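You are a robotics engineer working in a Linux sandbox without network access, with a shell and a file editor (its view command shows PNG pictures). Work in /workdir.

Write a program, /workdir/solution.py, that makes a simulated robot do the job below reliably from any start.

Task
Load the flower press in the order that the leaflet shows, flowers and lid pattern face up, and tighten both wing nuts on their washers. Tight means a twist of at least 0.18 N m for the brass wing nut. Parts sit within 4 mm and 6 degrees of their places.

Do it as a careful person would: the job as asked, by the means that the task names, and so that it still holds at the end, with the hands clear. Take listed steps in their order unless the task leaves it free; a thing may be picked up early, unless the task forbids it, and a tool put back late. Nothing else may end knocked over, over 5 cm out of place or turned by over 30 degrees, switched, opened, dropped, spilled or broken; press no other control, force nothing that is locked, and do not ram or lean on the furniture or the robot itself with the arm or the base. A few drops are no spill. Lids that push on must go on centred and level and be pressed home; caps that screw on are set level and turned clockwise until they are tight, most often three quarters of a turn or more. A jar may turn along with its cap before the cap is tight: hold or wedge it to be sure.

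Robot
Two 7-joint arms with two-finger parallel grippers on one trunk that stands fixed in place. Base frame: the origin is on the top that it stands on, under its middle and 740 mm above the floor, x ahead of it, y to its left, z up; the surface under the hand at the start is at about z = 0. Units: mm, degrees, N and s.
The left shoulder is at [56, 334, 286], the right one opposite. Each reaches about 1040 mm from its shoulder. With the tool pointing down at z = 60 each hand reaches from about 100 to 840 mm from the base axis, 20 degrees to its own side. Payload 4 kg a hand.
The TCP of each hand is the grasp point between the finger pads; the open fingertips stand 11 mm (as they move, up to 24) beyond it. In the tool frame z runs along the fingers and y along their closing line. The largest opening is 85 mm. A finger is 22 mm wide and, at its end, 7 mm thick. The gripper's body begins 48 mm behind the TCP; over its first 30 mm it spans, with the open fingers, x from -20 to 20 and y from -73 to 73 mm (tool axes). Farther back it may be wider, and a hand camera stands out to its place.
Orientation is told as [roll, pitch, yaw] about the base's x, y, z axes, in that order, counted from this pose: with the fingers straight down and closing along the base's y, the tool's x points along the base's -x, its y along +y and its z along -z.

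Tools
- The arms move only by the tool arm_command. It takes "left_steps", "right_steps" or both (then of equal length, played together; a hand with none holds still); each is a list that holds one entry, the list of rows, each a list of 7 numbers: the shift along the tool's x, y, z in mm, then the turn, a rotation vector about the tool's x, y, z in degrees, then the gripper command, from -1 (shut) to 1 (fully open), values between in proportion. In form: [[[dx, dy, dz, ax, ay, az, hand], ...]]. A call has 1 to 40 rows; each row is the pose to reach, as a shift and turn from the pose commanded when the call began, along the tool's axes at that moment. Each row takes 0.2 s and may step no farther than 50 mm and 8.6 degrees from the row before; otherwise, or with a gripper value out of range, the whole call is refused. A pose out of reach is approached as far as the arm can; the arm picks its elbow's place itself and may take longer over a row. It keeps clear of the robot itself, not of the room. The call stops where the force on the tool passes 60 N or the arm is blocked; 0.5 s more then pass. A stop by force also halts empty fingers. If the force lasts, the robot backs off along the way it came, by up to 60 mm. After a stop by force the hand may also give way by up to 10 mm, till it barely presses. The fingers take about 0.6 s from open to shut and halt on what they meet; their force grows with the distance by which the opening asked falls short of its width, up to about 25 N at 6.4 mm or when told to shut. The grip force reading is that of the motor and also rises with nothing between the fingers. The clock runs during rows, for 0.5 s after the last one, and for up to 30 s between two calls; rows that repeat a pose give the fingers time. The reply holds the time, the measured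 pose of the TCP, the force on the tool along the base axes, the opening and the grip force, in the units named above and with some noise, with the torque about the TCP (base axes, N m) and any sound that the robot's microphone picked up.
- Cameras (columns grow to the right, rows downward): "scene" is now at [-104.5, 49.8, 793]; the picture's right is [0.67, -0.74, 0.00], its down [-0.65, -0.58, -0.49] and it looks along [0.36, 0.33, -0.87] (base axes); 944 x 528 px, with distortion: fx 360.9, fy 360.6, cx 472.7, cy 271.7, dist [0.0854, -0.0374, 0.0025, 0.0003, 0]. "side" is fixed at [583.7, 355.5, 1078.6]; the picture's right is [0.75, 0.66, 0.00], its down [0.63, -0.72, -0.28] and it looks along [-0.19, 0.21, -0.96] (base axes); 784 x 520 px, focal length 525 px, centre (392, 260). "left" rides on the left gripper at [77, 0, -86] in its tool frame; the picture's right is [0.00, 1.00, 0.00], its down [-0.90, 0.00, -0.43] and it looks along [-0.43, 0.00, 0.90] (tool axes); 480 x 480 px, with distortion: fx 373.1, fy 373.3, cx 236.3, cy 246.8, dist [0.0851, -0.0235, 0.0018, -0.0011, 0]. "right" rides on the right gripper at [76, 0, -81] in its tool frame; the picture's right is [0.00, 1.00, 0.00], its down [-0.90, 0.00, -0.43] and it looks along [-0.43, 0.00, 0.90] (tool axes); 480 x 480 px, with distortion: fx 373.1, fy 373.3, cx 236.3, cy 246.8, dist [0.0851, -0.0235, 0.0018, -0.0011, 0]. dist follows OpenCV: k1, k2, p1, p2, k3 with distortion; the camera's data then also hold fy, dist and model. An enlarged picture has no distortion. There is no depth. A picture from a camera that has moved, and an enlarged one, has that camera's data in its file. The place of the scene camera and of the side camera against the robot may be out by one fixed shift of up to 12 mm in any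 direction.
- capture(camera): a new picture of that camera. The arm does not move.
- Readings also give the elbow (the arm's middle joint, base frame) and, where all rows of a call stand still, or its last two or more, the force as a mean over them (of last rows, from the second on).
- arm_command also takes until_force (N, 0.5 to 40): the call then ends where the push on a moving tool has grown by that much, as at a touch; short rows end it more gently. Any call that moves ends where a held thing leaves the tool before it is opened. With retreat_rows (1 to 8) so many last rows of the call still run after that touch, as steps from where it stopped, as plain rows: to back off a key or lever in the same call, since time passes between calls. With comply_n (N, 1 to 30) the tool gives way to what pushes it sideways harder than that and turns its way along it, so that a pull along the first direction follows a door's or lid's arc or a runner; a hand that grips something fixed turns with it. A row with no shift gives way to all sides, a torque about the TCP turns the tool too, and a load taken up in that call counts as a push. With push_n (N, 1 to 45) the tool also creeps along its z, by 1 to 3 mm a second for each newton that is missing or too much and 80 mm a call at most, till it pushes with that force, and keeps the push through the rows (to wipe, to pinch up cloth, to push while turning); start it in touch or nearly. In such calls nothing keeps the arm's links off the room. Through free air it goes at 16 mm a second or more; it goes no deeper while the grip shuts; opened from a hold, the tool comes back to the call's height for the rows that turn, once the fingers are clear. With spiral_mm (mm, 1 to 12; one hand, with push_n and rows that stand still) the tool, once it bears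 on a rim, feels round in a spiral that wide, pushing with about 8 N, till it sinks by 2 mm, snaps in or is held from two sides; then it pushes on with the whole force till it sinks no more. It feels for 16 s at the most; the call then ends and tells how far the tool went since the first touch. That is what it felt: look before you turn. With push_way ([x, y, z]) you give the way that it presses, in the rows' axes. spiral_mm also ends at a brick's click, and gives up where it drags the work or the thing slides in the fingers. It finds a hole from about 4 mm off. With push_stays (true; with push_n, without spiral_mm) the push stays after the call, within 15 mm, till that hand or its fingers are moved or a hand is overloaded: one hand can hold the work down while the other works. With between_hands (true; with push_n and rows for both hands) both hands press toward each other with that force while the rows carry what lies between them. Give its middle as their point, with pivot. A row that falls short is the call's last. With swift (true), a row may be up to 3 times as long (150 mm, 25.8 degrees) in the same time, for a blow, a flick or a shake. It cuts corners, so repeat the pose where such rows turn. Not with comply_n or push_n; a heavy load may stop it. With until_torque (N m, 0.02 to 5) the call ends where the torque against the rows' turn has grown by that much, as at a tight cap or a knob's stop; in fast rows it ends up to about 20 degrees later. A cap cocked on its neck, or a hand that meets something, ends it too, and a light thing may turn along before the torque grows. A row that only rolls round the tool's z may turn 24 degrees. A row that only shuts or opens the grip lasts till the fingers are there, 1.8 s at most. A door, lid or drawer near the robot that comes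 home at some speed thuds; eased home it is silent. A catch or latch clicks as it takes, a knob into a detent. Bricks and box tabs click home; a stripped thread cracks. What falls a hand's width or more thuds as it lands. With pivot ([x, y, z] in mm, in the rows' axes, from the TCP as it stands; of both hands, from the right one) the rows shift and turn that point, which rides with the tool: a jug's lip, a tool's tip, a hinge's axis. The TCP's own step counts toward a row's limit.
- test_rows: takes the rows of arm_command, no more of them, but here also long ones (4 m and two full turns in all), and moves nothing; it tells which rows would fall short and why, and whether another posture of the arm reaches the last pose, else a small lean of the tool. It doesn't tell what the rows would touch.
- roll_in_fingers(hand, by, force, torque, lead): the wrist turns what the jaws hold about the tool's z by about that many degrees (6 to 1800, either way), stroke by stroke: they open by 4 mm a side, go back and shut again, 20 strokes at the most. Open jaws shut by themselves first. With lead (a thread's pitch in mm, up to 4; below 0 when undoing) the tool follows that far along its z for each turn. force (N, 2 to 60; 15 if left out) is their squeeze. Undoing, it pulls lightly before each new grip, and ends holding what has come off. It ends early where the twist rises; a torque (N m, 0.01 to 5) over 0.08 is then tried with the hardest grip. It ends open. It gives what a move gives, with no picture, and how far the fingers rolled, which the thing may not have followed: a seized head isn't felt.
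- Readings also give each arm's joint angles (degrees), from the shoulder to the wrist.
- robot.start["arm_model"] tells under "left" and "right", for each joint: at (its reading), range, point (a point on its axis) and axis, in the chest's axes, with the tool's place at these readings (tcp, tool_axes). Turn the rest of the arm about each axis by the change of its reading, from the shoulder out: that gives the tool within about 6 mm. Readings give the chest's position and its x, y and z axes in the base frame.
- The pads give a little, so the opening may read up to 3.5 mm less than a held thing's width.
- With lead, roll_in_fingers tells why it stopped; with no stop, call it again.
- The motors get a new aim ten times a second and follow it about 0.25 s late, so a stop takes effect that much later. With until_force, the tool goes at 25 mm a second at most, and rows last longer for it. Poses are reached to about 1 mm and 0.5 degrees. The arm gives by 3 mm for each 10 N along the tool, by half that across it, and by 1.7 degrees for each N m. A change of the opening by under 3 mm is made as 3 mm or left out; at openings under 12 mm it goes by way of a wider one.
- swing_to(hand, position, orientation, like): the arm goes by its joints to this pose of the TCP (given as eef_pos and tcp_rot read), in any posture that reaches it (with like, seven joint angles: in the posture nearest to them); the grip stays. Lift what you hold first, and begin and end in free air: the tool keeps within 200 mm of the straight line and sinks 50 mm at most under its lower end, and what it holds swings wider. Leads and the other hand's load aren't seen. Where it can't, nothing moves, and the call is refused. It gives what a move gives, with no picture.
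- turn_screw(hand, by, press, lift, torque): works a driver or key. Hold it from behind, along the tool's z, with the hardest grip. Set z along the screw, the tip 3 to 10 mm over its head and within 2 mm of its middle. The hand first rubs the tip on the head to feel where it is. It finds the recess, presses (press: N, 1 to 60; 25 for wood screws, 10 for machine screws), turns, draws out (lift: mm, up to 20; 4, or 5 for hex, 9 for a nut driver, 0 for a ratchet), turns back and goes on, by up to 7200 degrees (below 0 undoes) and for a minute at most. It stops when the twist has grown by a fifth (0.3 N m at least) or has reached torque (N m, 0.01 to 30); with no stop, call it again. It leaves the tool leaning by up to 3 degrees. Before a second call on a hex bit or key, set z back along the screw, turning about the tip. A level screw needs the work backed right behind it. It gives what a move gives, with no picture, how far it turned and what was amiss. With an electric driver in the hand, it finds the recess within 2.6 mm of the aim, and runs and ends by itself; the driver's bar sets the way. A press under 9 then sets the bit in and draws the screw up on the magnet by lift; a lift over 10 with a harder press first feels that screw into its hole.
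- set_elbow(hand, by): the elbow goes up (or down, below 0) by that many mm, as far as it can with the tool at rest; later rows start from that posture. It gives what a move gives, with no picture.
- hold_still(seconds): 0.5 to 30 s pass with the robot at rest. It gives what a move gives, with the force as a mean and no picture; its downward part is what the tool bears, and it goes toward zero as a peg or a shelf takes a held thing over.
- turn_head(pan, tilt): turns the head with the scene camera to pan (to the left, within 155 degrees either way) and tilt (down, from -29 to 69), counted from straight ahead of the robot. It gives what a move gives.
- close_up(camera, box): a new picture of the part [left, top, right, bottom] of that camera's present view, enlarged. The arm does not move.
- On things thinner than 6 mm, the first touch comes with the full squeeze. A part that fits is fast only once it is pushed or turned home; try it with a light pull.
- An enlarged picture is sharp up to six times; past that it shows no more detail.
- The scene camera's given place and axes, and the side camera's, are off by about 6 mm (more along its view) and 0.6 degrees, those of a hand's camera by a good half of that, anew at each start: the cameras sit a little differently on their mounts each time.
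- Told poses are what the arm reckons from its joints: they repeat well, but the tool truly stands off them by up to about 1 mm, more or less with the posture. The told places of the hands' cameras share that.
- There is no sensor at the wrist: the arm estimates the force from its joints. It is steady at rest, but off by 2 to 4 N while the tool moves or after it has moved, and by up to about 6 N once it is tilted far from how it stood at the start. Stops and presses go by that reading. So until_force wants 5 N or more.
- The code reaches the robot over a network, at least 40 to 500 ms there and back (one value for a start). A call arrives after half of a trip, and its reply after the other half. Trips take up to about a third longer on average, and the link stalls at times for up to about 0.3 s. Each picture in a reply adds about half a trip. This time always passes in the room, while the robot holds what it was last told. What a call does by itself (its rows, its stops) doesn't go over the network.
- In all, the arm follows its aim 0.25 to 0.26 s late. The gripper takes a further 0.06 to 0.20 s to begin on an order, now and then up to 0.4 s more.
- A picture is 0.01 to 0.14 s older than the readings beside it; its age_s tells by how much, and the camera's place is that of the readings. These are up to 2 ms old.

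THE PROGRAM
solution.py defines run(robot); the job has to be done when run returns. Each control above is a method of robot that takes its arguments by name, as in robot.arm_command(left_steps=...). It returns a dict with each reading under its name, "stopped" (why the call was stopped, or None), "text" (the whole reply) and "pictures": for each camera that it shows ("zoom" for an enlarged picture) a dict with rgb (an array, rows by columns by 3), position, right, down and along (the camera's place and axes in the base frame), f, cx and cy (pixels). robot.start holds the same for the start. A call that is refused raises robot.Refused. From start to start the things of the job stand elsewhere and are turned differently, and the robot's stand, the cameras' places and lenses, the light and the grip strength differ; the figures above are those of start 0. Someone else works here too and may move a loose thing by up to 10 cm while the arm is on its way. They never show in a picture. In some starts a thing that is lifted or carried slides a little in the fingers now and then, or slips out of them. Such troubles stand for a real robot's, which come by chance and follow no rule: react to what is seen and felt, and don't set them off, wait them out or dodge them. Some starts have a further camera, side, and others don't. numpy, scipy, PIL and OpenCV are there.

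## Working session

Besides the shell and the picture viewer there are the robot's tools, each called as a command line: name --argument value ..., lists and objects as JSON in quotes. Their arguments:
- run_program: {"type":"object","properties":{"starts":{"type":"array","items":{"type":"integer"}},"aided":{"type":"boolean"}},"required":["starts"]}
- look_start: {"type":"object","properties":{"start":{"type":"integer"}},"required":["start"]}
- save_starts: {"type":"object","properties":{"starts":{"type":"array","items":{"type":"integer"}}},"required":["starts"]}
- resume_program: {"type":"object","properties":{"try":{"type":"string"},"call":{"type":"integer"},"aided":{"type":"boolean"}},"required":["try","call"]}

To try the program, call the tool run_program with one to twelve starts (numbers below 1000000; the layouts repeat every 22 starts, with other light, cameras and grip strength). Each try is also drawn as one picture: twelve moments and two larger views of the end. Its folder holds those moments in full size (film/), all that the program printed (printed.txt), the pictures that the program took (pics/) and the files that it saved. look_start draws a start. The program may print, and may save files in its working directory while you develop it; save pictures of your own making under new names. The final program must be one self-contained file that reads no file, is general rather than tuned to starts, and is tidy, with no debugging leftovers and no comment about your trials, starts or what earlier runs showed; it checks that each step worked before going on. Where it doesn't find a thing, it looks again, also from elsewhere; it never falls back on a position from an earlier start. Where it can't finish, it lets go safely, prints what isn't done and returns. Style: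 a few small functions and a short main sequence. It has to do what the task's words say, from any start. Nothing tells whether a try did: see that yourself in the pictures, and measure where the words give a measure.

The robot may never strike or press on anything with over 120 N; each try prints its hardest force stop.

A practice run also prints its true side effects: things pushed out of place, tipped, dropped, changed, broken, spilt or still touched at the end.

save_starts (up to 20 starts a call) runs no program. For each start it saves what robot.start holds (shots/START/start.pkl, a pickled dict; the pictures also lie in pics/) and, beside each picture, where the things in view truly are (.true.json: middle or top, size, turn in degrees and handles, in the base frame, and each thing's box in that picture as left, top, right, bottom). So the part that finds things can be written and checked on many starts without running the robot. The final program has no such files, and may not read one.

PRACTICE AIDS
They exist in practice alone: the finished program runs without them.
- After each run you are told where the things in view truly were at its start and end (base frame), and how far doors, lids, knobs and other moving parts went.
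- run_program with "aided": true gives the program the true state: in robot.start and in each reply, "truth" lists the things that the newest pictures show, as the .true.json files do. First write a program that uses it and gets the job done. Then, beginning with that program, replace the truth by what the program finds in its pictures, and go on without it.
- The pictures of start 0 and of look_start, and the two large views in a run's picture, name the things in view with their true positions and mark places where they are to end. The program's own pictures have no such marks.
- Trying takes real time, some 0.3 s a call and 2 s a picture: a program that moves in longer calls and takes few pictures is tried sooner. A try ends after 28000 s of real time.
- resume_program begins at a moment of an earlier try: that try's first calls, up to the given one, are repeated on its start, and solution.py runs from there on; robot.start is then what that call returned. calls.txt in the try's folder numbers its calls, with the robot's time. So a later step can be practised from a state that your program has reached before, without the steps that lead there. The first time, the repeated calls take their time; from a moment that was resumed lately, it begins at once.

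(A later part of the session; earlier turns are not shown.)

```bash
cd /workdir && sed -n 720,1130p solution.py
```

```text
            hand.travel(hand.clear(hand.easiest(guess @ Pose(UP * BOLT_TOP, attitude(yaw + flip)) @ back for flip in (0, 180))))
            view = self.look()
            press = self.press_in(view, guess)
            if press:
                break
        else:
            return None
        turned_round = self.press and abs(wrap(press.yaw - self.press.yaw)) > 90
        self.press = press.turned(UP * 180) if turned_round else press
        self.layers = [(kind, known) for kind, known in self.layers if known.gap_to(press) > 4]
        return view

    def find_press(self):
        """Measure the press where it was, or search for it; tell the last picture of it."""
        def found(view):
            self.stacks = []
            self.take_in(view)
            guesses = sorted(self.stacks, key=lambda pose: -pose.support)
            return next(filter(None, map(self.measure_press, guesses)), None)

        return self.press and self.measure_press(self.press) or self.survey(found, self.press and self.press.place)

    def calibrate(self):
        """Find how the camera sits on its mount by looking at the bolts from several sides."""
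        self.find_press()
        hand, views, goals = self.hand, [], []
        stances = [self.press @ Pose(UP * BOLT_TOP, attitude(yaw, lean)) @ Pose([0, 0, -back]) for yaw, lean, back in
                   ((0, 0, 50), (0, -15, 130), (90, 20, 110), (180, 0, 50), (180, 15, 130), (270, -10, 110))]
        ends = block([-HOLE, HOLE], [0], [BOLT_TOP])
        for stance in sorted((pose for pose in stances if hand.ease(pose) > 0), key=lambda pose: hand.wrist_angles(pose)[1]):
            hand.travel(stance)
            view = hand.look()
            press = self.press_in(view, self.press)
            if press:
                views.append(view)
                goals.append(view.project(press.at(ends)))
        expect(len(views) > 3, 'the press is not where it was')

        def misfit(values):
            points = Pose([*values[6:8], 0], spin(values[8])).at(ends)
            for view in views:
                view.correct(values[:6])
            errors = [(view.project(points) - goal).ravel() * 2 for view, goal in zip(views, goals)]
            return np.concatenate(errors + [values[:6] / [3, 3, 3, 0.5, 0.5, 0.5]])

        fit = optimize.least_squares(misfit, [*hand.mount, *self.press.place[:2], self.press.yaw], loss='soft_l1')
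        expect(np.abs(fit.fun).max() < 6, 'the press has moved between the looks')
        hand.mount, self.press = fit.x[:6], Pose([*fit.x[6:8], 0], spin(fit.x[8]))

    def pinch(self, thing, corners, grip, width, slack, lifted=None, gaps=(0,)):
        """Close the open fingers on a thing and lift it a little; they may bear on something this far above the grip."""
        hand = self.hand
        tips = grip.at(block([-11, 11], [-width / 2, width / 2], [finger_length(width)]))
        grip = grip + UP * np.clip(self.intrusion(tips) - 1.8, 0, 6)
        self.misses.append(grip)
        expect(not hand.move(grip @ Pose([0, 0, -22]), until_force=15), 'the hand met something on its way to the part')
        if hand.feel(hand.trimmed(grip)):
            expect(hand.now.place[2] - grip.place[2] < slack, 'the fingers met something beside the part')
            hand.move(hand.aim + UP * (finger_length(width) - finger_length(hand.gap)) / 5)
        for gap in gaps:
            hand.grip(gap)
        self.held, self.load, self.way_back = hand.now.inverse() @ thing, corners, hand.aim + UP
        hand.burden = self.held.at(corners)
        expect(self.holds(), 'the fingers closed on nothing')
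        hand.move(lifted @ self.held.inverse() if lifted else hand.aim + UP * 14, step=7)
        expect(self.holds(), 'the part has slipped out of the fingers')
        self.misses.pop()

    def holds(self):
        return self.hand.burden.any() and self.hand.gap > self.hand.aim_gap + 2

    def make_room(self, points):
        """Drag the press by a bare bolt away from these points beside it, if there is bare table for it; tell whether it was."""
        if not 0 < self.clearance(points.mean(0)) or self.clearance(points) > 30:
            return False
        hand, view, opening = self.hand, self.look_at(self.press.place, 420), self.hand.aim_gap
        clutter = view.clutter(self.press.at(block([-91, 91], [-30, 30], [0, self.top])))
        ground = self.press.at(block(range(-96, 97, 4), range(-36, 37, 4), [2]))
        grips = [self.bolt(end, BOLT_TOP - 9.5) @ Pose([0, 0, finger_length(6)], attitude(yaw))
                 for end, (radius, _) in self.posts.items() if radius < 10 for yaw in range(0, 360, 90)]

        def worth(shift):
            crowding = view.pixels(view.project(ground + shift), clutter).sum() - view.pixels(view.project(ground), clutter).sum()
            return min(self.clearance(points - shift), 42) - max(crowding, 0) / 6 - norm(shift) / 10

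        shift = max((spin(yaw) @ self.press.axes[:, 0] * way for yaw in range(0, 360, 15) for way in range(20, 90, 15)), key=worth)
        if worth(shift) < self.clearance(points) + 5:
            return False
        grip = max(grips, key=lambda grip: min(self.merit(grip), self.merit(grip + shift)) - grip.gap_to(Pose(points.mean(0))) / 100)
        hand.grip(20)
        hand.travel(grip + UP * 20)
        if not hand.feel(grip):
            hand.grip(0)
            hand.feel(grip + shift, 12)
            self.press, self.misses = self.press + (hand.aim.place - grip.place) * [1, 1, 0], []
            hand.grip(20)
        hand.move(hand.aim + UP * 30)
        hand.grip(opening)
        return bool(self.find_press())

    def measure_held(self, view, shape, freedom, grain):
        """Find how the held thing sits in the fingers, allowing for a slide or a swing about their closing line."""
        expect(self.holds(), 'the part has slipped out of the fingers')
        pads, best = Pose([0, 0, finger_length(self.hand.gap) - 4]), Pose(UP)
        for reach, slide, pitch in [(6, 0, 0)] + [(26, slide, pitch) for slide in (0, 20, -20) for pitch in (0, 7, -7, 15, -15, 25, -25)]:
            guess = view.tool @ pads @ Pose([slide * grain, 0, 0], turn([0, pitch, 0])) @ pads.inverse() @ self.held
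            pose = refine([view], shape, guess, freedom, reach * grain, 1.5 * grain)
            pose = refine([view], shape, pose, np.array(freedom) / 2, 4 * grain, grain)
            best = max(best, pose, key=lambda fit: fit.support * (fit.seen > 0.2))
            if best.support > 0.85:
                break
        expect(best.support > 0.7, 'the part sits badly in the fingers')
        self.held = view.tool.inverse() @ best

    def release(self, gap):
        self.hand.grip(gap)
        self.hand.burden = NOTHING
        if self.held:
            self.held, self.left_at = None, (self.hand.now @ self.held).place

    def recover(self):
        """Put back what the fingers hold, rise clear of the work, and then look for the press anew."""
        hand, handled = self.hand, self.held
        with contextlib.suppress(Trouble, hand.robot.Refused):
            if self.holds():
                hand.travel(self.way_back + UP * 30)
                hand.feel(self.way_back)
        self.release(hand.gap + 12 if hand.aim_gap < 20 else hand.aim_gap)
        hand.move(hand.aim.lifted_to(max(hand.aim.place[2], 140)))
        if handled:
            self.find_press()


# Loading the layers

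OPENING = WIDTH + 14
ROUND_LAYER = gripper_points(WIDTH, OPENING)


def edge_grip(layer, thickness, lean, flip, shift):
    """The tool's pose that holds a layer by its long edges, this far from their middle."""
    dip = max(thickness + 1.5, 6.3) - 6 * abs(np.sin(np.radians(lean)))
    return layer @ Pose([shift, 0, -dip], attitude(flip, lean)) @ Pose([0, 0, -finger_length(WIDTH)])


def best_grip(bench, layer, thickness):
    """How well the arm can take a layer and bring it to the press, and with which lean, flip and shift."""
    hand, seat = bench.hand, bench.press + UP * (bench.top + thickness)

    def ease(grip):
        return min(hand.ease(grip), hand.ease(grip.lifted_to(max(grip.place[2], 105))))

    def worth(lean, flip, shift):
        grip = edge_grip(layer, thickness, lean, flip, shift)
        at_press = max(ease(edge_grip(seat, thickness, lean, flip + 90 - 90 * way, shift * way)) for way in (-1, 1))
        cramp = np.clip(bench.intrusion(grip.at(ROUND_LAYER)) - 3.5, 0, 8)
        return min(ease(grip), at_press, 16) + ease(grip) / 1000 - abs(lean) / 10 - abs(shift) / 3 - 8 * cramp - 30 * bench.missed_with(grip)

    choices = [(lean, flip, shift) for lean in range(-36, 37, 6) for flip in (0, 180) for shift in range(-60, 61, 20)]
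    return max((worth(*choice), choice) for choice in choices)


def is_seated(bench, board, top):
    """Whether a board lies in line with the press, and no higher than this."""
    in_line = board.gap_to(bench.press) < 6 and abs(wrap(board.yaw - bench.press.yaw, 180)) < 5
    return in_line and board.tilt < 3 and board.place[2] < bench.press.place[2] + top + 2.2


def strayness(bench, kind, layer):
    """How unlike those on the racks a layer lies."""
    return min(abs(layer.place[2] - RACK - THICKNESS[kind]) + layer.tilt, 8) + 8 * (bench.clearance(layer.at(FACE)) < 13)


def fallen_layer(bench, kind):
    """The layer that has left the fingers, as it shows from several sides, with the last picture; None if it does not."""
    spot, views, rough = np.append(bench.left_at[:2], RACK + 8), [], []
    for _ in range(4):
        views.append(bench.look_at(spot, 380, views))
        rough += leaning_boards(views[-1], spot)
        boards = [pose for k, pose in layers_in(views[-2:], rough * (len(views) > 1)) if k == kind and not is_seated(bench, pose, BASE)]
        layer = max(boards, key=lambda pose: strayness(bench, kind, pose) - pose.gap_to(Pose(spot)) / 30 + 30 * pose.support, default=None)
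        if layer and strayness(bench, kind, layer) > 5:
            break
    return layer, views[-1]


def best_shove(bench, view, layer):
    """Where the shut fingers come down behind a layer's edge, and the shift that brings it out onto the bare table."""
    hand, level = bench.hand, Pose(layer.place, spin(layer.yaw)).lifted_to(max(layer.at(OUTLINE)[:, 2].min() - 5, 0))
    clutter, area = view.clutter(layer.at(block([-91, 91], [-30, 30], [0, -5]))), level.at(FACE)

    def worth(shove):
        start, shift = shove
        swept = np.vstack([area + shift, start.at(block([-10, 0, 10], [-7, 0, 7], [finger_length(0)]))])
        cramp = max(bench.intrusion((start + shift * k).at(gripper_points(0, 0))) for k in (0, 0.5, 1))
        jam = bench.intrusion(area + shift + UP * 3) - bench.intrusion(area + UP * 3)
        return (min(hand.ease(start), hand.ease(start + shift), 8) * 5 + min(bench.clearance(level.place + shift), 80)
                + (level + shift).gap_to(bench.press) / 5 - view.pixels(view.project(swept), clutter).sum()
                - 200 * (cramp > 1) - 100 * (jam > 3) - 60 * bench.missed_with(start))

    pushes = [((101 * way, across), (-65 * way, 0)) for way in (-1, 1) for across in (0, -15, 15)]
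    pushes += [((along, 40 * way), (0, -45 * way)) for way in (-1, 1) for along in (0, -35, 35, -75, 75)]
    shoves = [(level @ Pose([*behind, abs(lean) / 5], attitude(bearing(shift) + flip, lean)) @ Pose([0, 0, -finger_length(0)]),
               level.axes[:, :2] @ shift) for behind, shift in pushes for flip in (-90, 90) for lean in (0, 15, -15, 30, -30)]
    return max(shoves, key=worth)


def shove_layer(bench, view, layer):
    """Push a layer gently along the table with the fingers shut."""
    hand, (start, shift) = bench.hand, best_shove(bench, view, layer)
    bench.misses, bench.left_at = [start], layer.place + shift / 2
    hand.grip(0)
    hand.travel(start + UP * 30)
    if hand.feel(hand.trimmed(start)):
        hand.move(hand.aim + UP)
    hand.feel(hand.aim + shift, 10)
    hand.move(hand.aim + (UP * 50 - shift / 8), step=10)
    hand.grip(OPENING)
    with contextlib.suppress(Trouble):
        bench.find_press()


def freed_layer(bench, kind):
    """The layer that has left the fingers, lying clear of the stack's sides and so that they get round it; None if it does not show."""
    for _ in range(5):
        layer, view = fallen_layer(bench, kind)
        if not layer or is_seated(bench, layer, bench.top + THICKNESS[kind]):
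            break
        bench.left_at, outline = layer.place, layer.at(block(range(-88, 89, 4), [-27, 0, 27], [0]))
        grip = edge_grip(layer, THICKNESS[kind], *best_grip(bench, layer, THICKNESS[kind])[1])
        stuck = bench.intrusion(grip.at(ROUND_LAYER)) > 6 or len(bench.misses) > 2
        rubs = any(point[2] < bench.top - 2 and bench.clearance(point) < 4 for point in outline)
        if (stuck or rubs) and bench.make_room(outline):
            continue
        if not stuck:
            break
        shove_layer(bench, view, layer)
    return layer


def racked_layer(bench, kind):
    """The loose layer of this kind that is easiest to take."""
    def found(view):
        bench.take_in(view)
        return kind in dict(bench.layers)

    if kind not in dict(bench.layers):
        bench.survey(found)
    return max((pose for k, pose in bench.layers if k == kind), key=lambda pose: best_grip(bench, pose, THICKNESS[kind]))


def take_layer(bench, kind, fallen):
    """Measure the layer that has fallen, or else one from the racks, from close by and take it up level by its long edges."""
    hand, thickness, last = bench.hand, THICKNESS[kind], fallen or racked_layer(bench, kind)
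    bench.layers = [(k, known) for k, known in bench.layers if k != kind or known.gap_to(last) > 25]
    _, choice = best_grip(bench, last, thickness)
    hand.travel(edge_grip(last, thickness, *choice) @ Pose([0, 0, -110]))
    view = hand.look()
    layer = refine([view], LAYER, last, (8, 8, 6, 0, 0, 4), 9)
    layer = refine([view], LAYER, layer, (2, 2, 3, 2, 2, 1), 2, 0.5)
    if not (layer.support > 0.7 and kind_of(view, layer) == kind and (fallen or has_holes(view, layer))):
        bench.take_in(view)
        raise Trouble(f'the {kind} layer is not where it was')
    if bench.left_at is None and strayness(bench, kind, layer) > 7.9:
        bench.left_at = layer.place
        raise Trouble(f'the {kind} layer does not lie on a rack')
    level, corners = Pose(layer.place, spin(layer.yaw)), block([-90, 90], [-29, 29], [0, -thickness])
    layer = layer if layer.tilt > 2 else level
    lifted = level.lifted_to(layer.at(corners)[:, 2].max() + 14)
    bench.pinch(layer, corners, edge_grip(layer, thickness, *choice), WIDTH, thickness - 1, lifted)
    check_layer(bench)


def check_layer(bench):
    """Measure how the layer sits in the fingers; tell the picture."""
    view, slab = bench.hand.look(), np.vstack([OUTLINE, OUTLINE + UP * bench.load[:, 2].min()])
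    bench.measure_held(view, Shape(LAYER.lines, [slab]), (5, 1.5, 3, 1.5, 4, 1.5), 0.4)
    return view


def thread_layer(bench, thickness):
    """Lower the held layer over both bolts and let it go on the stack."""
    hand = bench.hand

    def tool_at(height, flip):
        return bench.press @ Pose([0, 0, height + thickness], spin(flip)) @ bench.held.inverse()

    bench.find_press()
    flip = max((0, 180), key=lambda flip: min(hand.ease(tool_at(z, flip)) for z in (bench.top, BOLT_TOP + 15)))
    hand.travel(tool_at(BOLT_TOP + 15, flip))
    check_layer(bench)
    hand.sink(tool_at(BOLT_TOP + 2, flip))
    entered = hand.trimmed(tool_at(BOLT_TOP - thickness - 7, flip))
    touched = hand.feel(entered) and hand.feel(entered)
    view = check_layer(bench)
    layer = bench.press.inverse() @ view.tool @ bench.held
    holes = layer.at(block([-HOLE, HOLE], [0], [-thickness]))
    expect(not touched and holes[:, 2].max() < BOLT_TOP - 2.5, 'the layer caught on a bolt')
    near = max(bench.bolt(-1), bench.bolt(1), key=lambda tip: -norm(view.project(tip.place) - [240, 225]))
    tip = bolt_tip(hand, view, near, 3.0)
    expect(tip.support > 0.6, 'the bolts have not come through the layer')
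    fingertips = bench.held.inverse().at(block([-11, 11], [0], [finger_length(WIDTH)]))
    seat = tool_at(bench.top + 0.7 - min(fingertips[:, 2].min() + thickness, 0), flip)
    hand.feel(hand.trimmed(seat))
    expect(bench.holds() and hand.now.place[2] < seat.place[2] + 3, 'the layer does not go down to the stack')
    bench.release(OPENING)


def load_layer(bench, kind):
    """Put a layer on the stack and see that it lies there face up."""
    thickness = THICKNESS[kind]
    bench.hand.grip(OPENING)
    fallen = bench.left_at is not None and freed_layer(bench, kind)
    if not (fallen and is_seated(bench, fallen, bench.top + thickness)):
        take_layer(bench, kind, fallen)
        thread_layer(bench, thickness)
    view, top = bench.find_press(), bench.press + UP * (bench.top + thickness)
    expect(kind_of(view, top) == kind and not is_covered(view, top), 'the layer does not lie on the stack')
    bench.top += thickness


# Seeing the washers and the wing nuts

WASHER_WIDTH, WASHER_THICKNESS = 20.0, 2.0
RIM = ring(WASHER_WIDTH / 2, UP * WASHER_THICKNESS, 48)
WASHER_CORNERS = np.vstack([RIM, RIM * [1, 1, 0]])
WASHER = Shape([RIM, ring(3.4, UP * WASHER_THICKNESS)], [WASHER_CORNERS], pitch=0.5)
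DECK_TOP = Shape([rounded(DECK_LENGTH, DECK_WIDTH)], pitch=2.0)

SPAN, HUB_HEIGHT, LEAD_IN, PITCH = 34.0, 10.0, 4.0, 1.0
WING = np.array([(x, y, z) for x, z in ((4.8, 1.7), (12, 4.5), (16.5, 10), (17, 14.9), (15, 18), (11, 18), (4.8, 9))
                 for y in (-1.7, 1.7)])
HUB = np.vstack([ring(6.95, count=36), ring(6, UP * HUB_HEIGHT, 36)])
NUT = Shape([ring(6, UP * HUB_HEIGHT), ring(3.25, UP * HUB_HEIGHT)], [HUB, WING, WING * [-1, 1, 1]], pitch=0.5)
NUT_CORNERS = np.vstack(NUT.solids)
NUT_MIDDLE = UP * 9
HOVER = Pose([0, 0, -56])
CRAMPED = -20.0


def washer_spots(view):
    """Places where the picture shows a ring of a washer's size, taken to lie as high as the washers' ribs."""
    spots = seek(view, WASHER, [Pose(view.middle(RIB))], 330, 1.0)
    return [spot.place for spot in spots if spot.support > 0.35][:6]


def washer_in(view, point, radius=8.0):
    """The steel washer that lies level or tipped near this point of a surface; its pose is that of its underside."""
    level = locate(view, WASHER, [Pose(point)], radius, 0.4, (2, 2, 0, 0, 0, 0))
    if level.support:
        level = refine([view], WASHER, level, (1, 1, 0, 0, 0, 0), 0.4, 0.2)
    if level.support > 0.75:
        return level
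    poses = [Pose(view.slid(point, point[2] + tilt / 6), turn(spin(yaw) @ [tilt, 0, 0])) for yaw in range(0, 360, 45) for tilt in (22, 40)]
    tipped = locate(view, WASHER, poses, radius, 0.4, (2, 2, 0, 12, 12, 0))
    tipped = refine([view], WASHER, tipped, (1, 1, 0, 12, 12, 0), 0.8, 0.2) if tipped.support else tipped
    return tipped if tipped.support > level.support + 0.08 else level


def brass_spots(view):
    """The middles of nut-sized patches of brass colour, the largest first, taken to lie on the table."""
    centre = view.middle(7)
    x, y, colours, shows = view.plan(Pose(centre), [min(norm(centre - view.eye), 400)] * 2)
    red, green, blue = np.moveaxis(np.log(colours + 6), -1, 0)
    brass = shows & (green - blue > 0.5) & (green - blue > 1.2 * (red - green))
    labels, _ = ndimage.label(ndimage.binary_dilation(brass, iterations=4))
    sizes = np.bincount(labels[brass], minlength=1)
    return [centre + [x[labels == k].mean(), y[labels == k].mean(), 0] for k in np.argsort(-sizes) if 12 < sizes[k] < 900][:8]


def nut_in(view, point, radius=14.0, known=None):
    """The wing nut near this point, lying or standing either way up; its pose is that of its seating face."""
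    rough = [known] if known else []
    for tilt, count in ((95, 2), (117, 1), (0, 1), (180, 1)):
        poses = [Pose(point, spin(yaw) @ turn([tilt, 0, 0])) @ Pose(-NUT_MIDDLE) for yaw in np.arange(30) * (12 if tilt % 180 else 6)]
        found = seek(view, NUT, poses, radius + 9 * (tilt > 0), 0.5)[:count]
        rough += found + [pose.turned([-18, 0, 0]) for pose in found[:1] if tilt == 95]
    fits = [refine([view], NUT, pose, (4, 4, 4, 6, 6, 6), 2.5, 0.4) for pose in rough]
    fits = [refine([view], NUT, pose, (4, 4, 4, 6, 6, 6), 1.0, 0.25) for pose in fits + rough if pose.support > 0.4]
    fits = [pose for pose in fits if abs(pose.at(NUT_MIDDLE)[2] - point[2]) < 18]
    return max(fits + [Pose(point)], key=lambda pose: pose.support * min(pose.seen + 0.4, 1))


def note_deck(bench, view):
    """Note where the washers' block stands if all of it shows; its y axis points away from the leaflet."""
    for rough in find_rectangles(view, DECK, DECK_LENGTH, DECK_WIDTH)[:4]:
        deck = refine([view], DECK_TOP, rough, (4, 4, 0, 0, 0, 3), 5, 0.8)
        if deck.support > 0.93 and deck.seen > 0.9:
            bench.deck = deck.turned(UP * 180 * (deck.inverse().at(bench.press.place)[1] < 0))


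def resting_place(bench, view, spot, height=0.0):
    """The point on a spot's line of sight that lies this far over the lid, a rib, the washers' block or the table."""
    places = (view.slid(spot, level + height) for level in (bench.top, RIB, DECK, 0))
    return next(place for place in places if bench.intrusion(place[None] - UP * height) > -0.1)


def find_part(bench, end, spots_in, part_in, middle, half):
    """Search for a washer or nut for this bolt; tell its pose and the last picture of it.

    It has to show at one place from two sides, which its likeness on the leaflet does not."""
    def part_at(view, spot):
        place = resting_place(bench, view, spot, middle[2] * 0.7)
        part = part_in(bench.hand.enlarge(view, place, half), place)
        return part

    def found(view):
        note_deck(bench, view)
        part = Pose(UP)
        for spot in sorted(spots_in(view), key=bench.clearance):
            if part.support < 0.7 and bench.bolt(-end).gap_to(Pose(view.slid(spot, bench.top + middle[2]))) > 15:
```

```bash
cd /workdir && sed -n 1130,1540p solution.py
```

```text
            if part.support < 0.7 and bench.bolt(-end).gap_to(Pose(view.slid(spot, bench.top + middle[2]))) > 15:
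                part = max(part, part_at(view, spot), key=lambda pose: pose.support)
        if part.support < 0.55:
            return None
        view = bench.look_at(part.at(middle), 450, [view])
        note_deck(bench, view)
        again = part_at(view, part.at(middle))
        return (again, view) if again.support > 0.72 and again.gap_to(part) < 11 and again.place[2] < BOLT_TOP + 15 else None

    return bench.survey(found, bench.press.place if bench.left_at is None else np.append(bench.left_at[:2], 10))


def close_look(bench, point, half):
    """An enlarged picture round a point, less what the press hides of it."""
    close = bench.hand.enlarge(bench.hand.look(), point, half)
    if 0 < bench.clearance(point) < 45:
        along = np.clip(bench.press.inverse().at(point)[0] + np.array([-45, 45]), -89, 89)
        close.hide(bench.press.at(block(along, [-28, 28], [BASE, bench.top + 1])))
    return close


def grip_worth(bench, grip, width, middle, play):
    """How well a grip suits the arm, clears the work within some play, has the part in sight and differs from failed ones."""
    cramp = max(bench.intrusion(grip.at(gripper_points(width, width + 14))) - play, 0)
    hidden = bench.intrusion(np.linspace(middle, (grip @ HOVER).at(bench.hand.camera.place), 30)) > 3
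    return bench.merit(grip) - 8 * cramp - 25 * hidden - 14 * bench.missed_with(grip)


def check_part(bench, shape):
    """Measure how a washer or a nut sits in the fingers; tell the picture."""
    view = bench.hand.look()
    close = bench.hand.enlarge(view, (view.tool @ bench.held).at(bench.load.mean(0)), 23)
    bench.measure_held(close, shape, (2, 2, 2, 5, 5, 5), 0.18)
    return view


def put_on_bolt(bench, end, shape, depth):
    """Lower the held washer or nut over a bolt, to this far under its tip, and let it go."""
    hand = bench.hand
    tip, axes = bench.bolt(end), spin((hand.aim @ bench.held).yaw)

    def tool_at(height):
        return Pose(tip.place + UP * height, axes) @ bench.held.inverse()

    axes = max((spin(yaw) @ axes for yaw in sorted(range(-180, 180, 30), key=abs)),
               key=lambda turned: bench.merit(Pose(tip.place, turned) @ bench.held.inverse()))
    for nudge in (0, 0, 0.9, -0.9):
        yaw, lean, _ = angles_of(tool_at(0).axes)
        hand.travel(tool_at(28) + spin(yaw)[:, 0] * lean / 1.8)
        view = check_part(bench, shape)
        tip = bolt_tip(hand, view, bench.bolt(end), 4.0)
        if tip.support < 0.6:
            bench.find_press()
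            tip = bench.bolt(end)
            continue
        tip = tip + hand.aim.axes[:, 0] * nudge
        hand.sink(tool_at(2))
        hand.feel(hand.trimmed(tool_at(-depth)), 6)
        check_part(bench, shape)
        part = hand.now @ bench.held
        if part.place[2] < tip.place[2] - 2 and part.gap_to(tip) < 2:
            return bench.release(hand.gap + 12)
    raise Trouble('the part does not go over the bolt')


# Fitting the washers

def rim_grip(washer, yaw, lean):
    """A grip on a washer's rim: upright and well under it, or leaning, so that the fingertips' corners get down to it."""
    corner = [-1.5, 0, -1.8 - 2.2 * (washer.tilt > 10)] if lean else [11, 0, -4]
    return Pose(washer.place, spin(yaw)) @ Pose(corner, attitude(0, lean)) @ Pose([11, 0, -finger_length(WASHER_WIDTH)])


def best_rim_grip(bench, washer, nuts):
    """The worth, yaw and lean of the plainest grip: upright only across the rib under a washer, and along a level diameter."""
    def worth(yaw, lean):
        grip = rim_grip(washer, yaw, lean)
        points = grip.at(gripper_points(WASHER_WIDTH, WASHER_WIDTH + 12))
        crowding = sum(max(21 - norm(points - nut, axis=1).min(), 0) for nut in nuts)
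        return grip_worth(bench, grip, WASHER_WIDTH, washer.at(UP * 2), 2) - 5 * crowding - lean / 2

    tipped = washer.tilt > 10
    yaws = bearing(washer.axes[:, 2]) + np.array([0, 180]) if tipped else bench.deck.yaw + np.arange(0, 360, 15)
    choices = [(yaw, lean) for yaw in yaws for lean in (32, 46, 61)]
    choices += [(bench.deck.yaw + across, 0) for across in (90, 270) if not tipped and abs(washer.place[2] - RIB) < 1]
    return max((worth(*choice), *choice) for choice in choices)


def take_washer(bench, end):
    """Find a washer, measure it from close by and take it by its rim."""
    bench.hand.grip(WASHER_WIDTH + 12)
    washer, view = find_part(bench, end, washer_spots, washer_in, UP * 0, 22)
    nuts = brass_spots(view)
    if best_rim_grip(bench, washer, nuts)[0] < CRAMPED:
        bench.make_room(washer.at(RIM))
    for _ in range(2):
        _, yaw, lean = best_rim_grip(bench, washer, nuts)
        bench.hand.travel(rim_grip(washer, yaw, lean) @ HOVER)
        close = close_look(bench, washer.place, 22)
        washer = washer_in(close, resting_place(bench, close, washer.place), 10)
        expect(washer.support > 0.7, 'the washer is not where it was')
        if np.allclose(best_rim_grip(bench, washer, nuts)[1:], (yaw, lean), atol=8):
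            break
    bench.pinch(washer, WASHER_CORNERS, rim_grip(washer, yaw, lean), WASHER_WIDTH, 3.5, gaps=(22, 19, 16) if lean else (0,))


def fit_washer(bench, end):
    """Put a washer on a bolt and see that it lies flat on the lid."""
    if bench.left_at is None or not washer_is_on(bench, end):
        take_washer(bench, end)
        check_part(bench, WASHER)
        put_on_bolt(bench, end, WASHER, BOLT_TOP - bench.top - 5)
        expect(washer_is_on(bench, end), 'the washer does not lie round the bolt')


def washer_is_on(bench, end):
    """Whether a washer lies flat on the lid round this bolt."""
    view = bench.find_press()
    seat = bench.bolt(end, bench.top)
    washer = washer_in(bench.hand.enlarge(view, seat.place, 18), seat.place, 4)
    return washer.support > 0.6 and washer.tilt < 10 and norm(washer.place - seat.place) < 3


# Standing a wing nut up and setting it on its bolt

def settled(bench, view, nut):
    """The nut's pose slid along the line of sight until it rests on the surface that it is nearest to."""
    low = nut.at(NUT_CORNERS)[:, 2].min()
    drop = min((level - low for level in (0, DECK, bench.press.place[2] + bench.top)), key=abs)
    return Pose(view.slid(nut.place, nut.place[2] + drop), nut.axes) if abs(drop) < 3 else nut


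def measure_nut(bench, nut):
    """The loose nut near this pose, seen from where the hand is."""
    close = close_look(bench, nut.at(NUT_MIDDLE), 32)
    seen = nut_in(close, nut.at(NUT_MIDDLE), 12, nut)
    expect(seen.support > 0.6, 'the nut is not where it was')
    return settled(bench, close, seen if seen.axes[:, 0] @ nut.axes[:, 0] > 0 else seen.turned(UP * 180))


def close_in(bench, nut, grip_for):
    """Hover a little way behind the grip for a nut, and measure the nut until both agree."""
    for _ in range(3):
        grip = grip_for(nut)
        expect(bench.hand.ease(grip) > -3, 'the nut is out of reach as it lies')
        bench.hand.travel(grip @ HOVER)
        nut = measure_nut(bench, nut)
        change = grip.inverse() @ grip_for(nut)
        if norm(change.place) < 6 and norm(turn_of(change.axes)) < 8:
            return nut
        expect(norm(turn_of(change.axes)) < 30, 'the nut does not lie as it did')
    raise Trouble('the nut does not keep still')


def top_grip(nut, twist, lean, shift):
    """A grip from above, turned by this much from the line of the wings; also the width and the depth that it takes."""
    corners, yaw = nut.at(NUT_CORNERS), nut.yaw + 90 + twist
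    across = corners @ spin(yaw)[:, 1]
    middle = (corners[across < across.min() + 1].mean(0) + corners[across > across.max() - 1].mean(0)) / 2
    height = max(corners[:, 2].min() + 0.5 + abs(lean) / 5, middle[2] - 8)
    tips = Pose([*middle[:2], height], attitude(yaw, lean)) + spin(yaw)[:, 0] * shift
    return tips @ Pose([0, 0, -finger_length(np.ptp(across))]), np.ptp(across), middle[2] - height


def best_top_grip(bench, nut, twists):
    """The worth, twist, lean and shift of the plainest grip that clears the press, has the nut in sight and has not failed."""
    def worth(twist, lean, shift):
        grip, width, _ = top_grip(nut, twist, lean, shift)
        return grip_worth(bench, grip, width, nut.at(NUT_MIDDLE), 1) - abs(wrap(twist, 180)) / 3.5 - abs(lean) / 2 - abs(shift) / 2

    return max((worth(twist, lean, shift), twist, lean, shift) for twist in twists for lean in (0, 12, -12) for shift in (0, 5, -5))


def take_from_above(bench, nut, twists):
    worth, *choice = best_top_grip(bench, nut, twists)
    if worth < CRAMPED and bench.make_room(nut.at(NUT_CORNERS)):
        worth, *choice = best_top_grip(bench, nut, twists)
    bench.hand.grip(top_grip(nut, *choice)[1] + 10)
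    nut = close_in(bench, nut, lambda nut: top_grip(nut, *choice)[0])
    grip, width, depth = top_grip(nut, *choice)
    bench.pinch(nut, NUT_CORNERS, grip, width, depth - 1)


def leaning_grip(nut):
    """The grip on a lying nut's wing tips from which the hand can stand it up."""
    corner = Pose(nut.at(UP * 14.5), attitude(bearing(nut.axes[:, 2]), 50)).lifted_to(nut.at(NUT_CORNERS)[:, 2].min() + 1)
    return corner @ Pose([11, 0, -finger_length(SPAN)])


def over_lid(bench, end, axes):
    """The tool's pose with these axes that holds the nut just over the middle of the lid, a little towards one end."""
    nut = Pose([0, 0, 0], axes) @ bench.held
    fingertips = block([-11, 11], [0], [finger_length(bench.hand.gap)]) @ axes.T
    low = np.vstack([nut.at(NUT_CORNERS), fingertips])[:, 2].min()
    return Pose(bench.press.at([15 * end, 0, bench.top + 0.6 - low]) - nut.at(NUT_MIDDLE) * [1, 1, 0], axes)


def set_down(bench, pose):
    """Lower the held nut to the lid, let it go and draw back; tell how it was laid and how it lies."""
    hand = bench.hand
    hand.travel(pose + UP * 20)
    hand.feel(hand.trimmed(pose), 6)
    expect(bench.holds(), 'the nut has slipped out of the fingers')
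    laid = hand.now @ bench.held
    bench.release(SPAN + 11)
    hand.move(hand.aim @ Pose([0, 0, -45]), step=15)
    return laid, measure_nut(bench, laid)


def lay_on_lid(bench, end, nut):
    """Bring a nut to the lid: upright, or lying with its wings level and to a side from which the hand can lean in."""
    def worth(pose):
        laid = pose @ bench.held
        grips = [leaning_grip(Pose(laid.place, spin(play) @ laid.axes)) for play in (-20, 20) if laid.tilt > 45]
        return min(bench.merit(grip) for grip in grips + [pose]) + sum(bench.hand.ease(grip) for grip in grips) / 100

    for _ in range(4):
        take_from_above(bench, nut, [*range(0, 360, 30), *(bench.press.yaw - nut.yaw + np.arange(0, 360, 90))])
        lean = angles_of(bench.hand.aim.axes)[1]
        held = Pose(UP, attitude(0, lean)) @ bench.held
        lean -= np.copysign(np.clip(held.tilt - 92, 0, 30), held.axes[0, 2]) * (bench.hand.gap > SPAN - 2)
        bench.find_press()
        laid, nut = set_down(bench, max((over_lid(bench, end, attitude(yaw, lean)) for yaw in range(0, 360, 10)), key=worth))
        if nut.tilt < 15 or nut.tilt < 104 and nut.axes[:, 2] @ laid.axes[:, 2] > 0.93:
            return nut
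    raise Trouble('the nut does not lie as it is laid')


def stand_up(bench, end, nut):
    """Take a nut that lies on the lid with the hand leaning one way, and set it down with the hand leaning the other."""
    nut = close_in(bench, nut, leaning_grip)
    bench.pinch(nut, NUT_CORNERS, leaning_grip(nut), SPAN, 2.5)
    check_part(bench, NUT)
    yaw, lean, _ = angles_of(bench.hand.aim.axes)
    lean = max(lean - (bench.hand.aim @ bench.held).tilt + 10, -40)
    poses = (over_lid(bench, end, attitude(yaw + k, lean)) for k in sorted(range(-180, 180, 15), key=abs))
    _, nut = set_down(bench, max(poses, key=bench.merit))
    expect(nut.tilt < 15, 'the nut did not stay upright')
    return nut


def fit_nut(bench, end):
    """Find a wing nut, get it upright and set it on a bolt."""
    if bench.left_at is not None and nut_on(bench, end):
        return
    nut, _ = find_part(bench, end, brass_spots, nut_in, NUT_MIDDLE, 36)
    nut = lay_on_lid(bench, end, nut)
    take_from_above(bench, stand_up(bench, end, nut) if nut.tilt > 45 else nut, (0, 180))
    check_part(bench, NUT)
    expect((bench.hand.aim @ bench.held).tilt < 15, 'the nut did not stay upright')
    put_on_bolt(bench, end, NUT, LEAD_IN - 0.4)
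    expect(nut_on(bench, end), 'the nut does not stand on the bolt')


def nut_on(bench, end):
    """The nut that stands on this bolt, or None."""
    view = bench.find_press()
    guess = bench.bolt(end, BOLT_TOP - LEAD_IN - 3)
    nut = nut_in(bench.hand.enlarge(view, guess.at(NUT_MIDDLE), 28), guess.at(NUT_MIDDLE), 6)
    return nut if nut.support > 0.6 and nut.tilt < 8 and nut.gap_to(guess) < 3 and nut.place[2] < BOLT_TOP - 2 else None


# Tightening

PUSH, TIGHT, LEAST_TIGHT = 40.0, 0.36, 0.22


def on_wings(nut, turned=0.0, depth=-1.5, lean=(0, 0, 0)):
    """The tool's pose with the wings between the fingertips, which are aimed this far under the top of the hub."""
    hub = Pose(nut.place + UP * (HUB_HEIGHT - depth), turn(lean) @ attitude(nut.yaw - turned))
    return hub @ Pose([0, 0, -finger_length(4)])


def reach_over(bench, end):
    """Measure the nut on a bolt from close by, and bring the open fingers round it with half a turn to go."""
    hand, nut = bench.hand, nut_on(bench, end)
    expect(nut, 'there is no nut on the bolt')
    flip = max((0, 180), key=lambda flip: min(hand.ease(on_wings(nut, flip + turned)) for turned in range(0, 181, 15)))
    nut = nut.turned(UP * flip)
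    hand.grip(SPAN + 11)
    hand.travel(on_wings(nut) + UP * 45)
    nut = refine([close_look(bench, nut.at(NUT_MIDDLE), 26)], NUT, nut, (2, 2, 2, 2, 2, 4), 2.5, 0.25)
    expect(nut.support > 0.6, 'the nut is not where it was')
    nut = Pose(nut.place, spin(nut.yaw))
    hand.sink(on_wings(nut))
    return nut


def shut_on_wings(hand):
    hand.grip(0)
    expect(2 < hand.gap < 6, 'the fingers have not shut on the wings')


def let_go_of_wings(hand, nut, turned):
    """Take the weight off before opening, and open wide before rising."""
    hand.move(on_wings(nut, turned, 1), step=6)
    hand.grip(SPAN + 11)


def swing_back(hand, nut):
    """Go back by half a turn with the fingers open; tell the nut's pose one stroke further down."""
    nut, turned = nut + UP * -PITCH / 2, wrap(nut.yaw - angles_of(hand.aim.axes)[0] - 90) + 90
    hand.play([on_wings(nut, angle) for angle in (*np.linspace(turned, 0, 9), 0)])
    return nut


def free_stroke(hand, nut):
    """Half a turn of a nut that runs freely, under a light push that keeps the press still."""
    shut_on_wings(hand)
    hand.play([on_wings(nut, turned, 5.5) for turned in (0, *np.linspace(0, 180, 9), 180)])
    let_go_of_wings(hand, nut, 180)


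def follow_press(bench, end, nut):
    """Look past the fingers at the lid, to see how far the press has turned along with the nut; tell its yaw."""
    view, lid = bench.hand.look(), Pose(UP)
    pivot = Pose(nut.place, bench.press.axes).lifted_to(bench.press.place[2] + bench.top)
    for angle in (0, -3, -6, -10, -14, -19):
        if lid.support < 0.9:
            fit = refine([view], LID, pivot.turned(UP * angle) @ Pose([-end * HOLE, 0, 0]), (1, 1, 0, 0, 0, 2), 2.5, 0.8)
            lid = max(lid, fit, key=lambda pose: pose.support)
    if lid.support > 0.78:
        bench.press = lid + UP * -bench.top
    return bench.press.yaw


def net_twist(twists):
    """The last readings of the twist, less what they were while the nut ran freely."""
    return np.mean(([0, 0] + twists)[-3:]) - np.clip(np.median([0, 0] + twists[:-7]), -0.2, 0.12)


def firm_stroke(bench, end, nut, twists):
    """Up to half a turn in small steps, noting the twist; tell whether the nut is tight.

    The hand bears down hard and leans towards the far end of the press, so that the table's friction holds it."""
    hand, give, lean = bench.hand, np.zeros(3), bench.press.axes[:, 1] * -3 * end
    yaw = follow_press(bench, end, nut)
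    shut_on_wings(hand)
    try:
        for turned in [0] * 5 + list(range(10, 181, 10)):
            give += (hand.force - UP * PUSH) / [3, 3, 4] * (0.3 if turned else 1)
            expect(not hand.move(on_wings(nut, turned, 0, lean) + give, step=4), 'the hand was stopped on the nut')
            twists += [hand.torque[2]] if turned else []
            if net_twist(twists) > TIGHT:
                return True
            if turned and turned % 20 == 0 and abs(wrap(follow_press(bench, end, nut) - yaw)) > 6:
                expect(net_twist(twists) > LEAST_TIGHT, 'the press turns along before the nut is tight')
                return True
        return False
    finally:
        hand.move(on_wings(nut, turned - 10, 0, lean) + give)
        let_go_of_wings(hand, nut, turned - 10)


def tighten_nut(bench, end, twists):
    """Run a nut down its bolt and tighten it on its washer."""
    hand, nut = bench.hand, reach_over(bench, end)
    seat = bench.press.place[2] + bench.top + WASHER_THICKNESS
    while min(nut.place[2], BOLT_TOP - LEAD_IN) > seat + 1.7 * PITCH:
        free_stroke(hand, nut)
        follow_press(bench, end, nut)
        nut = swing_back(hand, nut)
    for _ in range(7):
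        if firm_stroke(bench, end, nut, twists):
            nut = nut_on(bench, end)
            expect(nut and nut.place[2] < seat + 2, 'the nut does not sit down on its washer')
            bench.posts[end] = SPAN / 2 + 2, seat + 20
            return print(f'A wing nut is tight at {net_twist(twists):.2f} N m.')
        nut = swing_back(hand, nut)
    raise Trouble('the nut does not get tight')


# The job

def achieve(bench, step, tries):
    """Try a step until it works, letting go safely whenever it does not; tell whether it has."""
    bench.left_at, bench.misses = None, []
    for _ in range(tries):
        try:
            step()
            return True
        except (Trouble, bench.hand.robot.Refused) as trouble:
            print(f'Trying again: {trouble}.')
            with contextlib.suppress(Trouble, bench.hand.robot.Refused):
                bench.recover()
    return False


def steps_of_job(bench):
    """The name of each step, the step, and how many tries it may have."""
    steps = [('find the press', bench.calibrate, 5)]
    steps += [(f'load layer {k + 1} ({kind})', partial(load_layer, bench, kind), 9) for k, kind in enumerate(LEAFLET_ORDER)]
    steps += [(f'fit the {name} washer', partial(fit_washer, bench, end), 9) for name, end in ENDS]
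    for name, end in ENDS:
        steps += [(f'set on the {name} wing nut', partial(fit_nut, bench, end), 12),
                  (f'tighten the {name} wing nut', partial(tighten_nut, bench, end, []), 4)]
    return steps


def run(robot):
    side = 'left' if robot.start['pictures']['scene']['along'][1] > 0 else 'right'
    bench = Bench(Hand(robot, side))
    steps = steps_of_job(bench)
    while steps and achieve(bench, *steps[0][1:]):
        steps.pop(0)
    with contextlib.suppress(Trouble, robot.Refused):
        bench.hand.move(bench.hand.aim.lifted_to(max(bench.hand.aim.place[2], 220)))
    print('Not done: ' + '; '.join(step[0] for step in steps) if steps else 'The press is loaded and both wing nuts are tight.')
```

```bash
cd /workdir && awk 'length>128{print FILENAME": "FNR": "length": "$0}' solution.py; cat dev/final.py; cat dev/ed.py; grep -n "return tip" -B5 src/c_boards.py; grep -n "return part" -B5 src/f_small.py; grep -n "hand.mount, self.press = " -A4 src/d_bench.py
```

```text
solution.py: 120: 129:                       block(np.linspace(-19, 19, 5), np.linspace(-1, 1, 15) * (opening / 2 + 34), [finger_length(opening) - 42]),
solution.py: 238: 136:         return [Pose(start.place + shift * [k, k, k ** arch], attitude(*(begin + change * k))) for k in np.arange(1, count + 1) / count]
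solution.py: 249: 132:         expect(norm(self.aim.place - self.now.place) < 4 and 'out of reach' not in self.reply['text'], 'the arm does not get there')
solution.py: 327: 130:         """If the shoulder or the wrist is bent backwards and the hand is empty, swing into the plain posture high over a pose."""
solution.py: 448: 140:     peaks = sorted(map(tuple, np.argwhere((best == ndimage.maximum_filter(best, size // 2 + 1)) & (best > 0.15))), key=lambda at: -best[at])
solution.py: 562: 132:     return [pose for pose in fitted if pose.support > 0.65 and pose.seen > 0.8 and pose.tilt < 20 and -3 < pose.place[2] < BOLT_TOP]
solution.py: 568: 135:     for height, tilts in ((4, [(0, 0)]), (18, [(0, 0), (30, 0), (0, 16)]), (28, [(48, 0), (62, 0)]), (50, [(0, 0), (12, 0), (0, 16)])):
solution.py: 571: 129:             poses = [Pose([*point[:2], height], spin(yaw) @ turn(tilt)) for yaw in range(first, first + 30, 5) for tilt in tilts]
solution.py: 574: 137:     boards = [refine([view], BOARD, pose, (8, 8, 15, 15, 10, 5) if pose.place[2] > 4 else (6, 6, 0, 0, 0, 4), 7, 1.5) for pose in boards]
solution.py: 592: 140:     best = [pose for pose in boards if pose is max((other for other in boards if other.gap_to(pose) < 12), key=lambda other: other.support)]
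solution.py: 669: 129:             hidden = self.press and 0 < self.clearance(point) < 40 and self.clearance(point + 40 * sight) < self.clearance(point)
solution.py: 680: 131:             shafts = np.mean([refine([view], shaft, pose @ Pose([x, 0, BOLT_TOP - self.top]), (1, 1, 0, 0, 0, 0), 1.5, 0.7).support
solution.py: 792: 129:         """Drag the press by a bare bolt away from these points beside it, if there is bare table for it; tell whether it was."""
solution.py: 802: 130:             crowding = view.pixels(view.project(ground + shift), clutter).sum() - view.pixels(view.project(ground), clutter).sum()
solution.py: 805: 131:         shift = max((spin(yaw) @ self.press.axes[:, 0] * way for yaw in range(0, 360, 15) for way in range(20, 90, 15)), key=worth)
solution.py: 808: 133:         grip = max(grips, key=lambda grip: min(self.merit(grip), self.merit(grip + shift)) - grip.gap_to(Pose(points.mean(0))) / 100)
solution.py: 824: 138:         for reach, slide, pitch in [(6, 0, 0)] + [(26, slide, pitch) for slide in (0, 20, -20) for pitch in (0, 7, -7, 15, -15, 25, -25)]:
solution.py: 876: 141:         return min(ease(grip), at_press, 16) + ease(grip) / 1000 - abs(lean) / 10 - abs(shift) / 3 - 8 * cramp - 30 * bench.missed_with(grip)
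solution.py: 899: 136:         boards = [pose for k, pose in layers_in(views[-2:], rough * (len(views) > 1)) if k == kind and not is_seated(bench, pose, BASE)]
solution.py: 900: 139:         layer = max(boards, key=lambda pose: strayness(bench, kind, pose) - pose.gap_to(Pose(spot)) / 30 + 30 * pose.support, default=None)
solution.py: 943: 136:     """The layer that has left the fingers, lying clear of the stack's sides and so that they get round it; None if it does not show."""
solution.py: 1073: 139:     poses = [Pose(view.slid(point, point[2] + tilt / 6), turn(spin(yaw) @ [tilt, 0, 0])) for yaw in range(0, 360, 45) for tilt in (22, 40)]
solution.py: 1094: 134:         poses = [Pose(point, spin(yaw) @ turn([tilt, 0, 0])) @ Pose(-NUT_MIDDLE) for yaw in np.arange(30) * (12 if tilt % 180 else 6)]
solution.py: 1298: 131:         return grip_worth(bench, grip, width, nut.at(NUT_MIDDLE), 1) - abs(wrap(twist, 180)) / 3.5 - abs(lean) / 2 - abs(shift) / 2
solution.py: 1300: 132:     return max((worth(twist, lean, shift), twist, lean, shift) for twist in twists for lean in (0, 12, -12) for shift in (0, 5, -5))
"""Build the final solution.py: src/*.py without the logging statements."""
import ast,glob,builtins,sys
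src=''.join(open(f).read() for f in sorted(glob.glob('/workdir/src/*.py')))
def dbg(n):
    if isinstance(n,ast.Expr) and isinstance(n.value,ast.Call) and isinstance(n.value.func,ast.Name): return n.value.func.id in('log','say','save','ck')
    return isinstance(n,ast.If) and not n.orelse and all(map(dbg,n.body))
drop=set()
for n in ast.walk(ast.parse(src)):
    if isinstance(n,ast.stmt) and dbg(n): drop|=set(range(n.lineno,n.end_lineno+1))
out=''.join(l for k,l in enumerate(src.splitlines(True),1) if k not in drop)
tree=ast.parse(out)
stored={n.id for n in ast.walk(tree) if isinstance(n,ast.Name) and isinstance(n.ctx,ast.Store)}|{n.arg for n in ast.walk(tree) if isinstance(n,ast.arg)}
stored|={n.name for n in ast.walk(tree) if isinstance(n,(ast.FunctionDef,ast.ClassDef,ast.ExceptHandler))}|{(a.asname or a.name) for n in ast.walk(tree) if isinstance(n,(ast.Import,ast.ImportFrom)) for a in n.names}
loaded={n.id for n in ast.walk(tree) if isinstance(n,ast.Name) and isinstance(n.ctx,ast.Load)}; attrs={n.attr for n in ast.walk(tree) if isinstance(n,ast.Attribute) and isinstance(n.ctx,ast.Load)}
print('undefined',loaded-stored-set(dir(builtins)),'unused',stored-loaded-attrs-{None,'_','run'})
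for f in ast.walk(tree):
    if isinstance(f,ast.FunctionDef):
        s={n.id for n in ast.walk(f) if isinstance(n,ast.Name) and isinstance(n.ctx,ast.Store)}|{a.arg for a in f.args.args}
        u=s-{n.id for n in ast.walk(f) if isinstance(n,ast.Name) and isinstance(n.ctx,ast.Load)}-{'_','self'}
        if u: print('unused in',f.name,u)
print('unused attrs',{n.attr for n in ast.walk(tree) if isinstance(n,ast.Attribute) and isinstance(n.ctx,ast.Store)}-attrs)
print(len(out.splitlines()),'lines, longest',max(map(len,out.splitlines())),'over 130:',sum(len(l)>130 for l in out.splitlines()))
open(sys.argv[1] if len(sys.argv)>1 else '/workdir/solution.py','w').write(out)
def sub(f,a,b):
    s=open('/workdir/src/'+f).read(); assert s.count(a)==1,(f,a[:60],s.count(a)); open('/workdir/src/'+f,'w').write(s.replace(a,b))
def between(f,a,b,new):
    "replace from the start of a up to (not including) b"
    s=open('/workdir/src/'+f).read(); assert s.count(a)==1,(f,a,s.count(a)); i=s.index(a); j=s.index(b,i+len(a)) if b else len(s)
    open('/workdir/src/'+f,'w').write(s[:i]+new+s[j:])
142-    """The flat tip of a bolt near this pose, found in an enlarged picture."""
143-    close = hand.enlarge(view, guess.place, radius + 10)
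144-    tip = locate(close, BOLT_END, [guess], radius, 0.15, (0.5, 0.5, 0, 0, 0, 0))
145-    if tip.support < 0.7:
146-        save(close, 'tipbad', guess=(guess.place, guess.axes))
147:    return tip
83-    It has to show at one place from two sides, which its likeness on the leaflet does not."""
84-    def part_at(view, spot):
85-        place = resting_place(bench, view, spot, middle[2] * 0.7)
86-        part = part_in(bench.hand.enlarge(view, place, half), place)
87-        log('part?', place, ps(part))
88:        return part
162:        hand.mount, self.press = fit.x[:6], Pose([*fit.x[6:8], 0], spin(fit.x[8]))
163-
164-    def pinch(self, thing, corners, grip, width, slack, lifted=None, gaps=(0,)):
165-        """Close the open fingers on a thing and lift it a little; they may bear on something this far above the grip."""
166-        hand = self.hand
```

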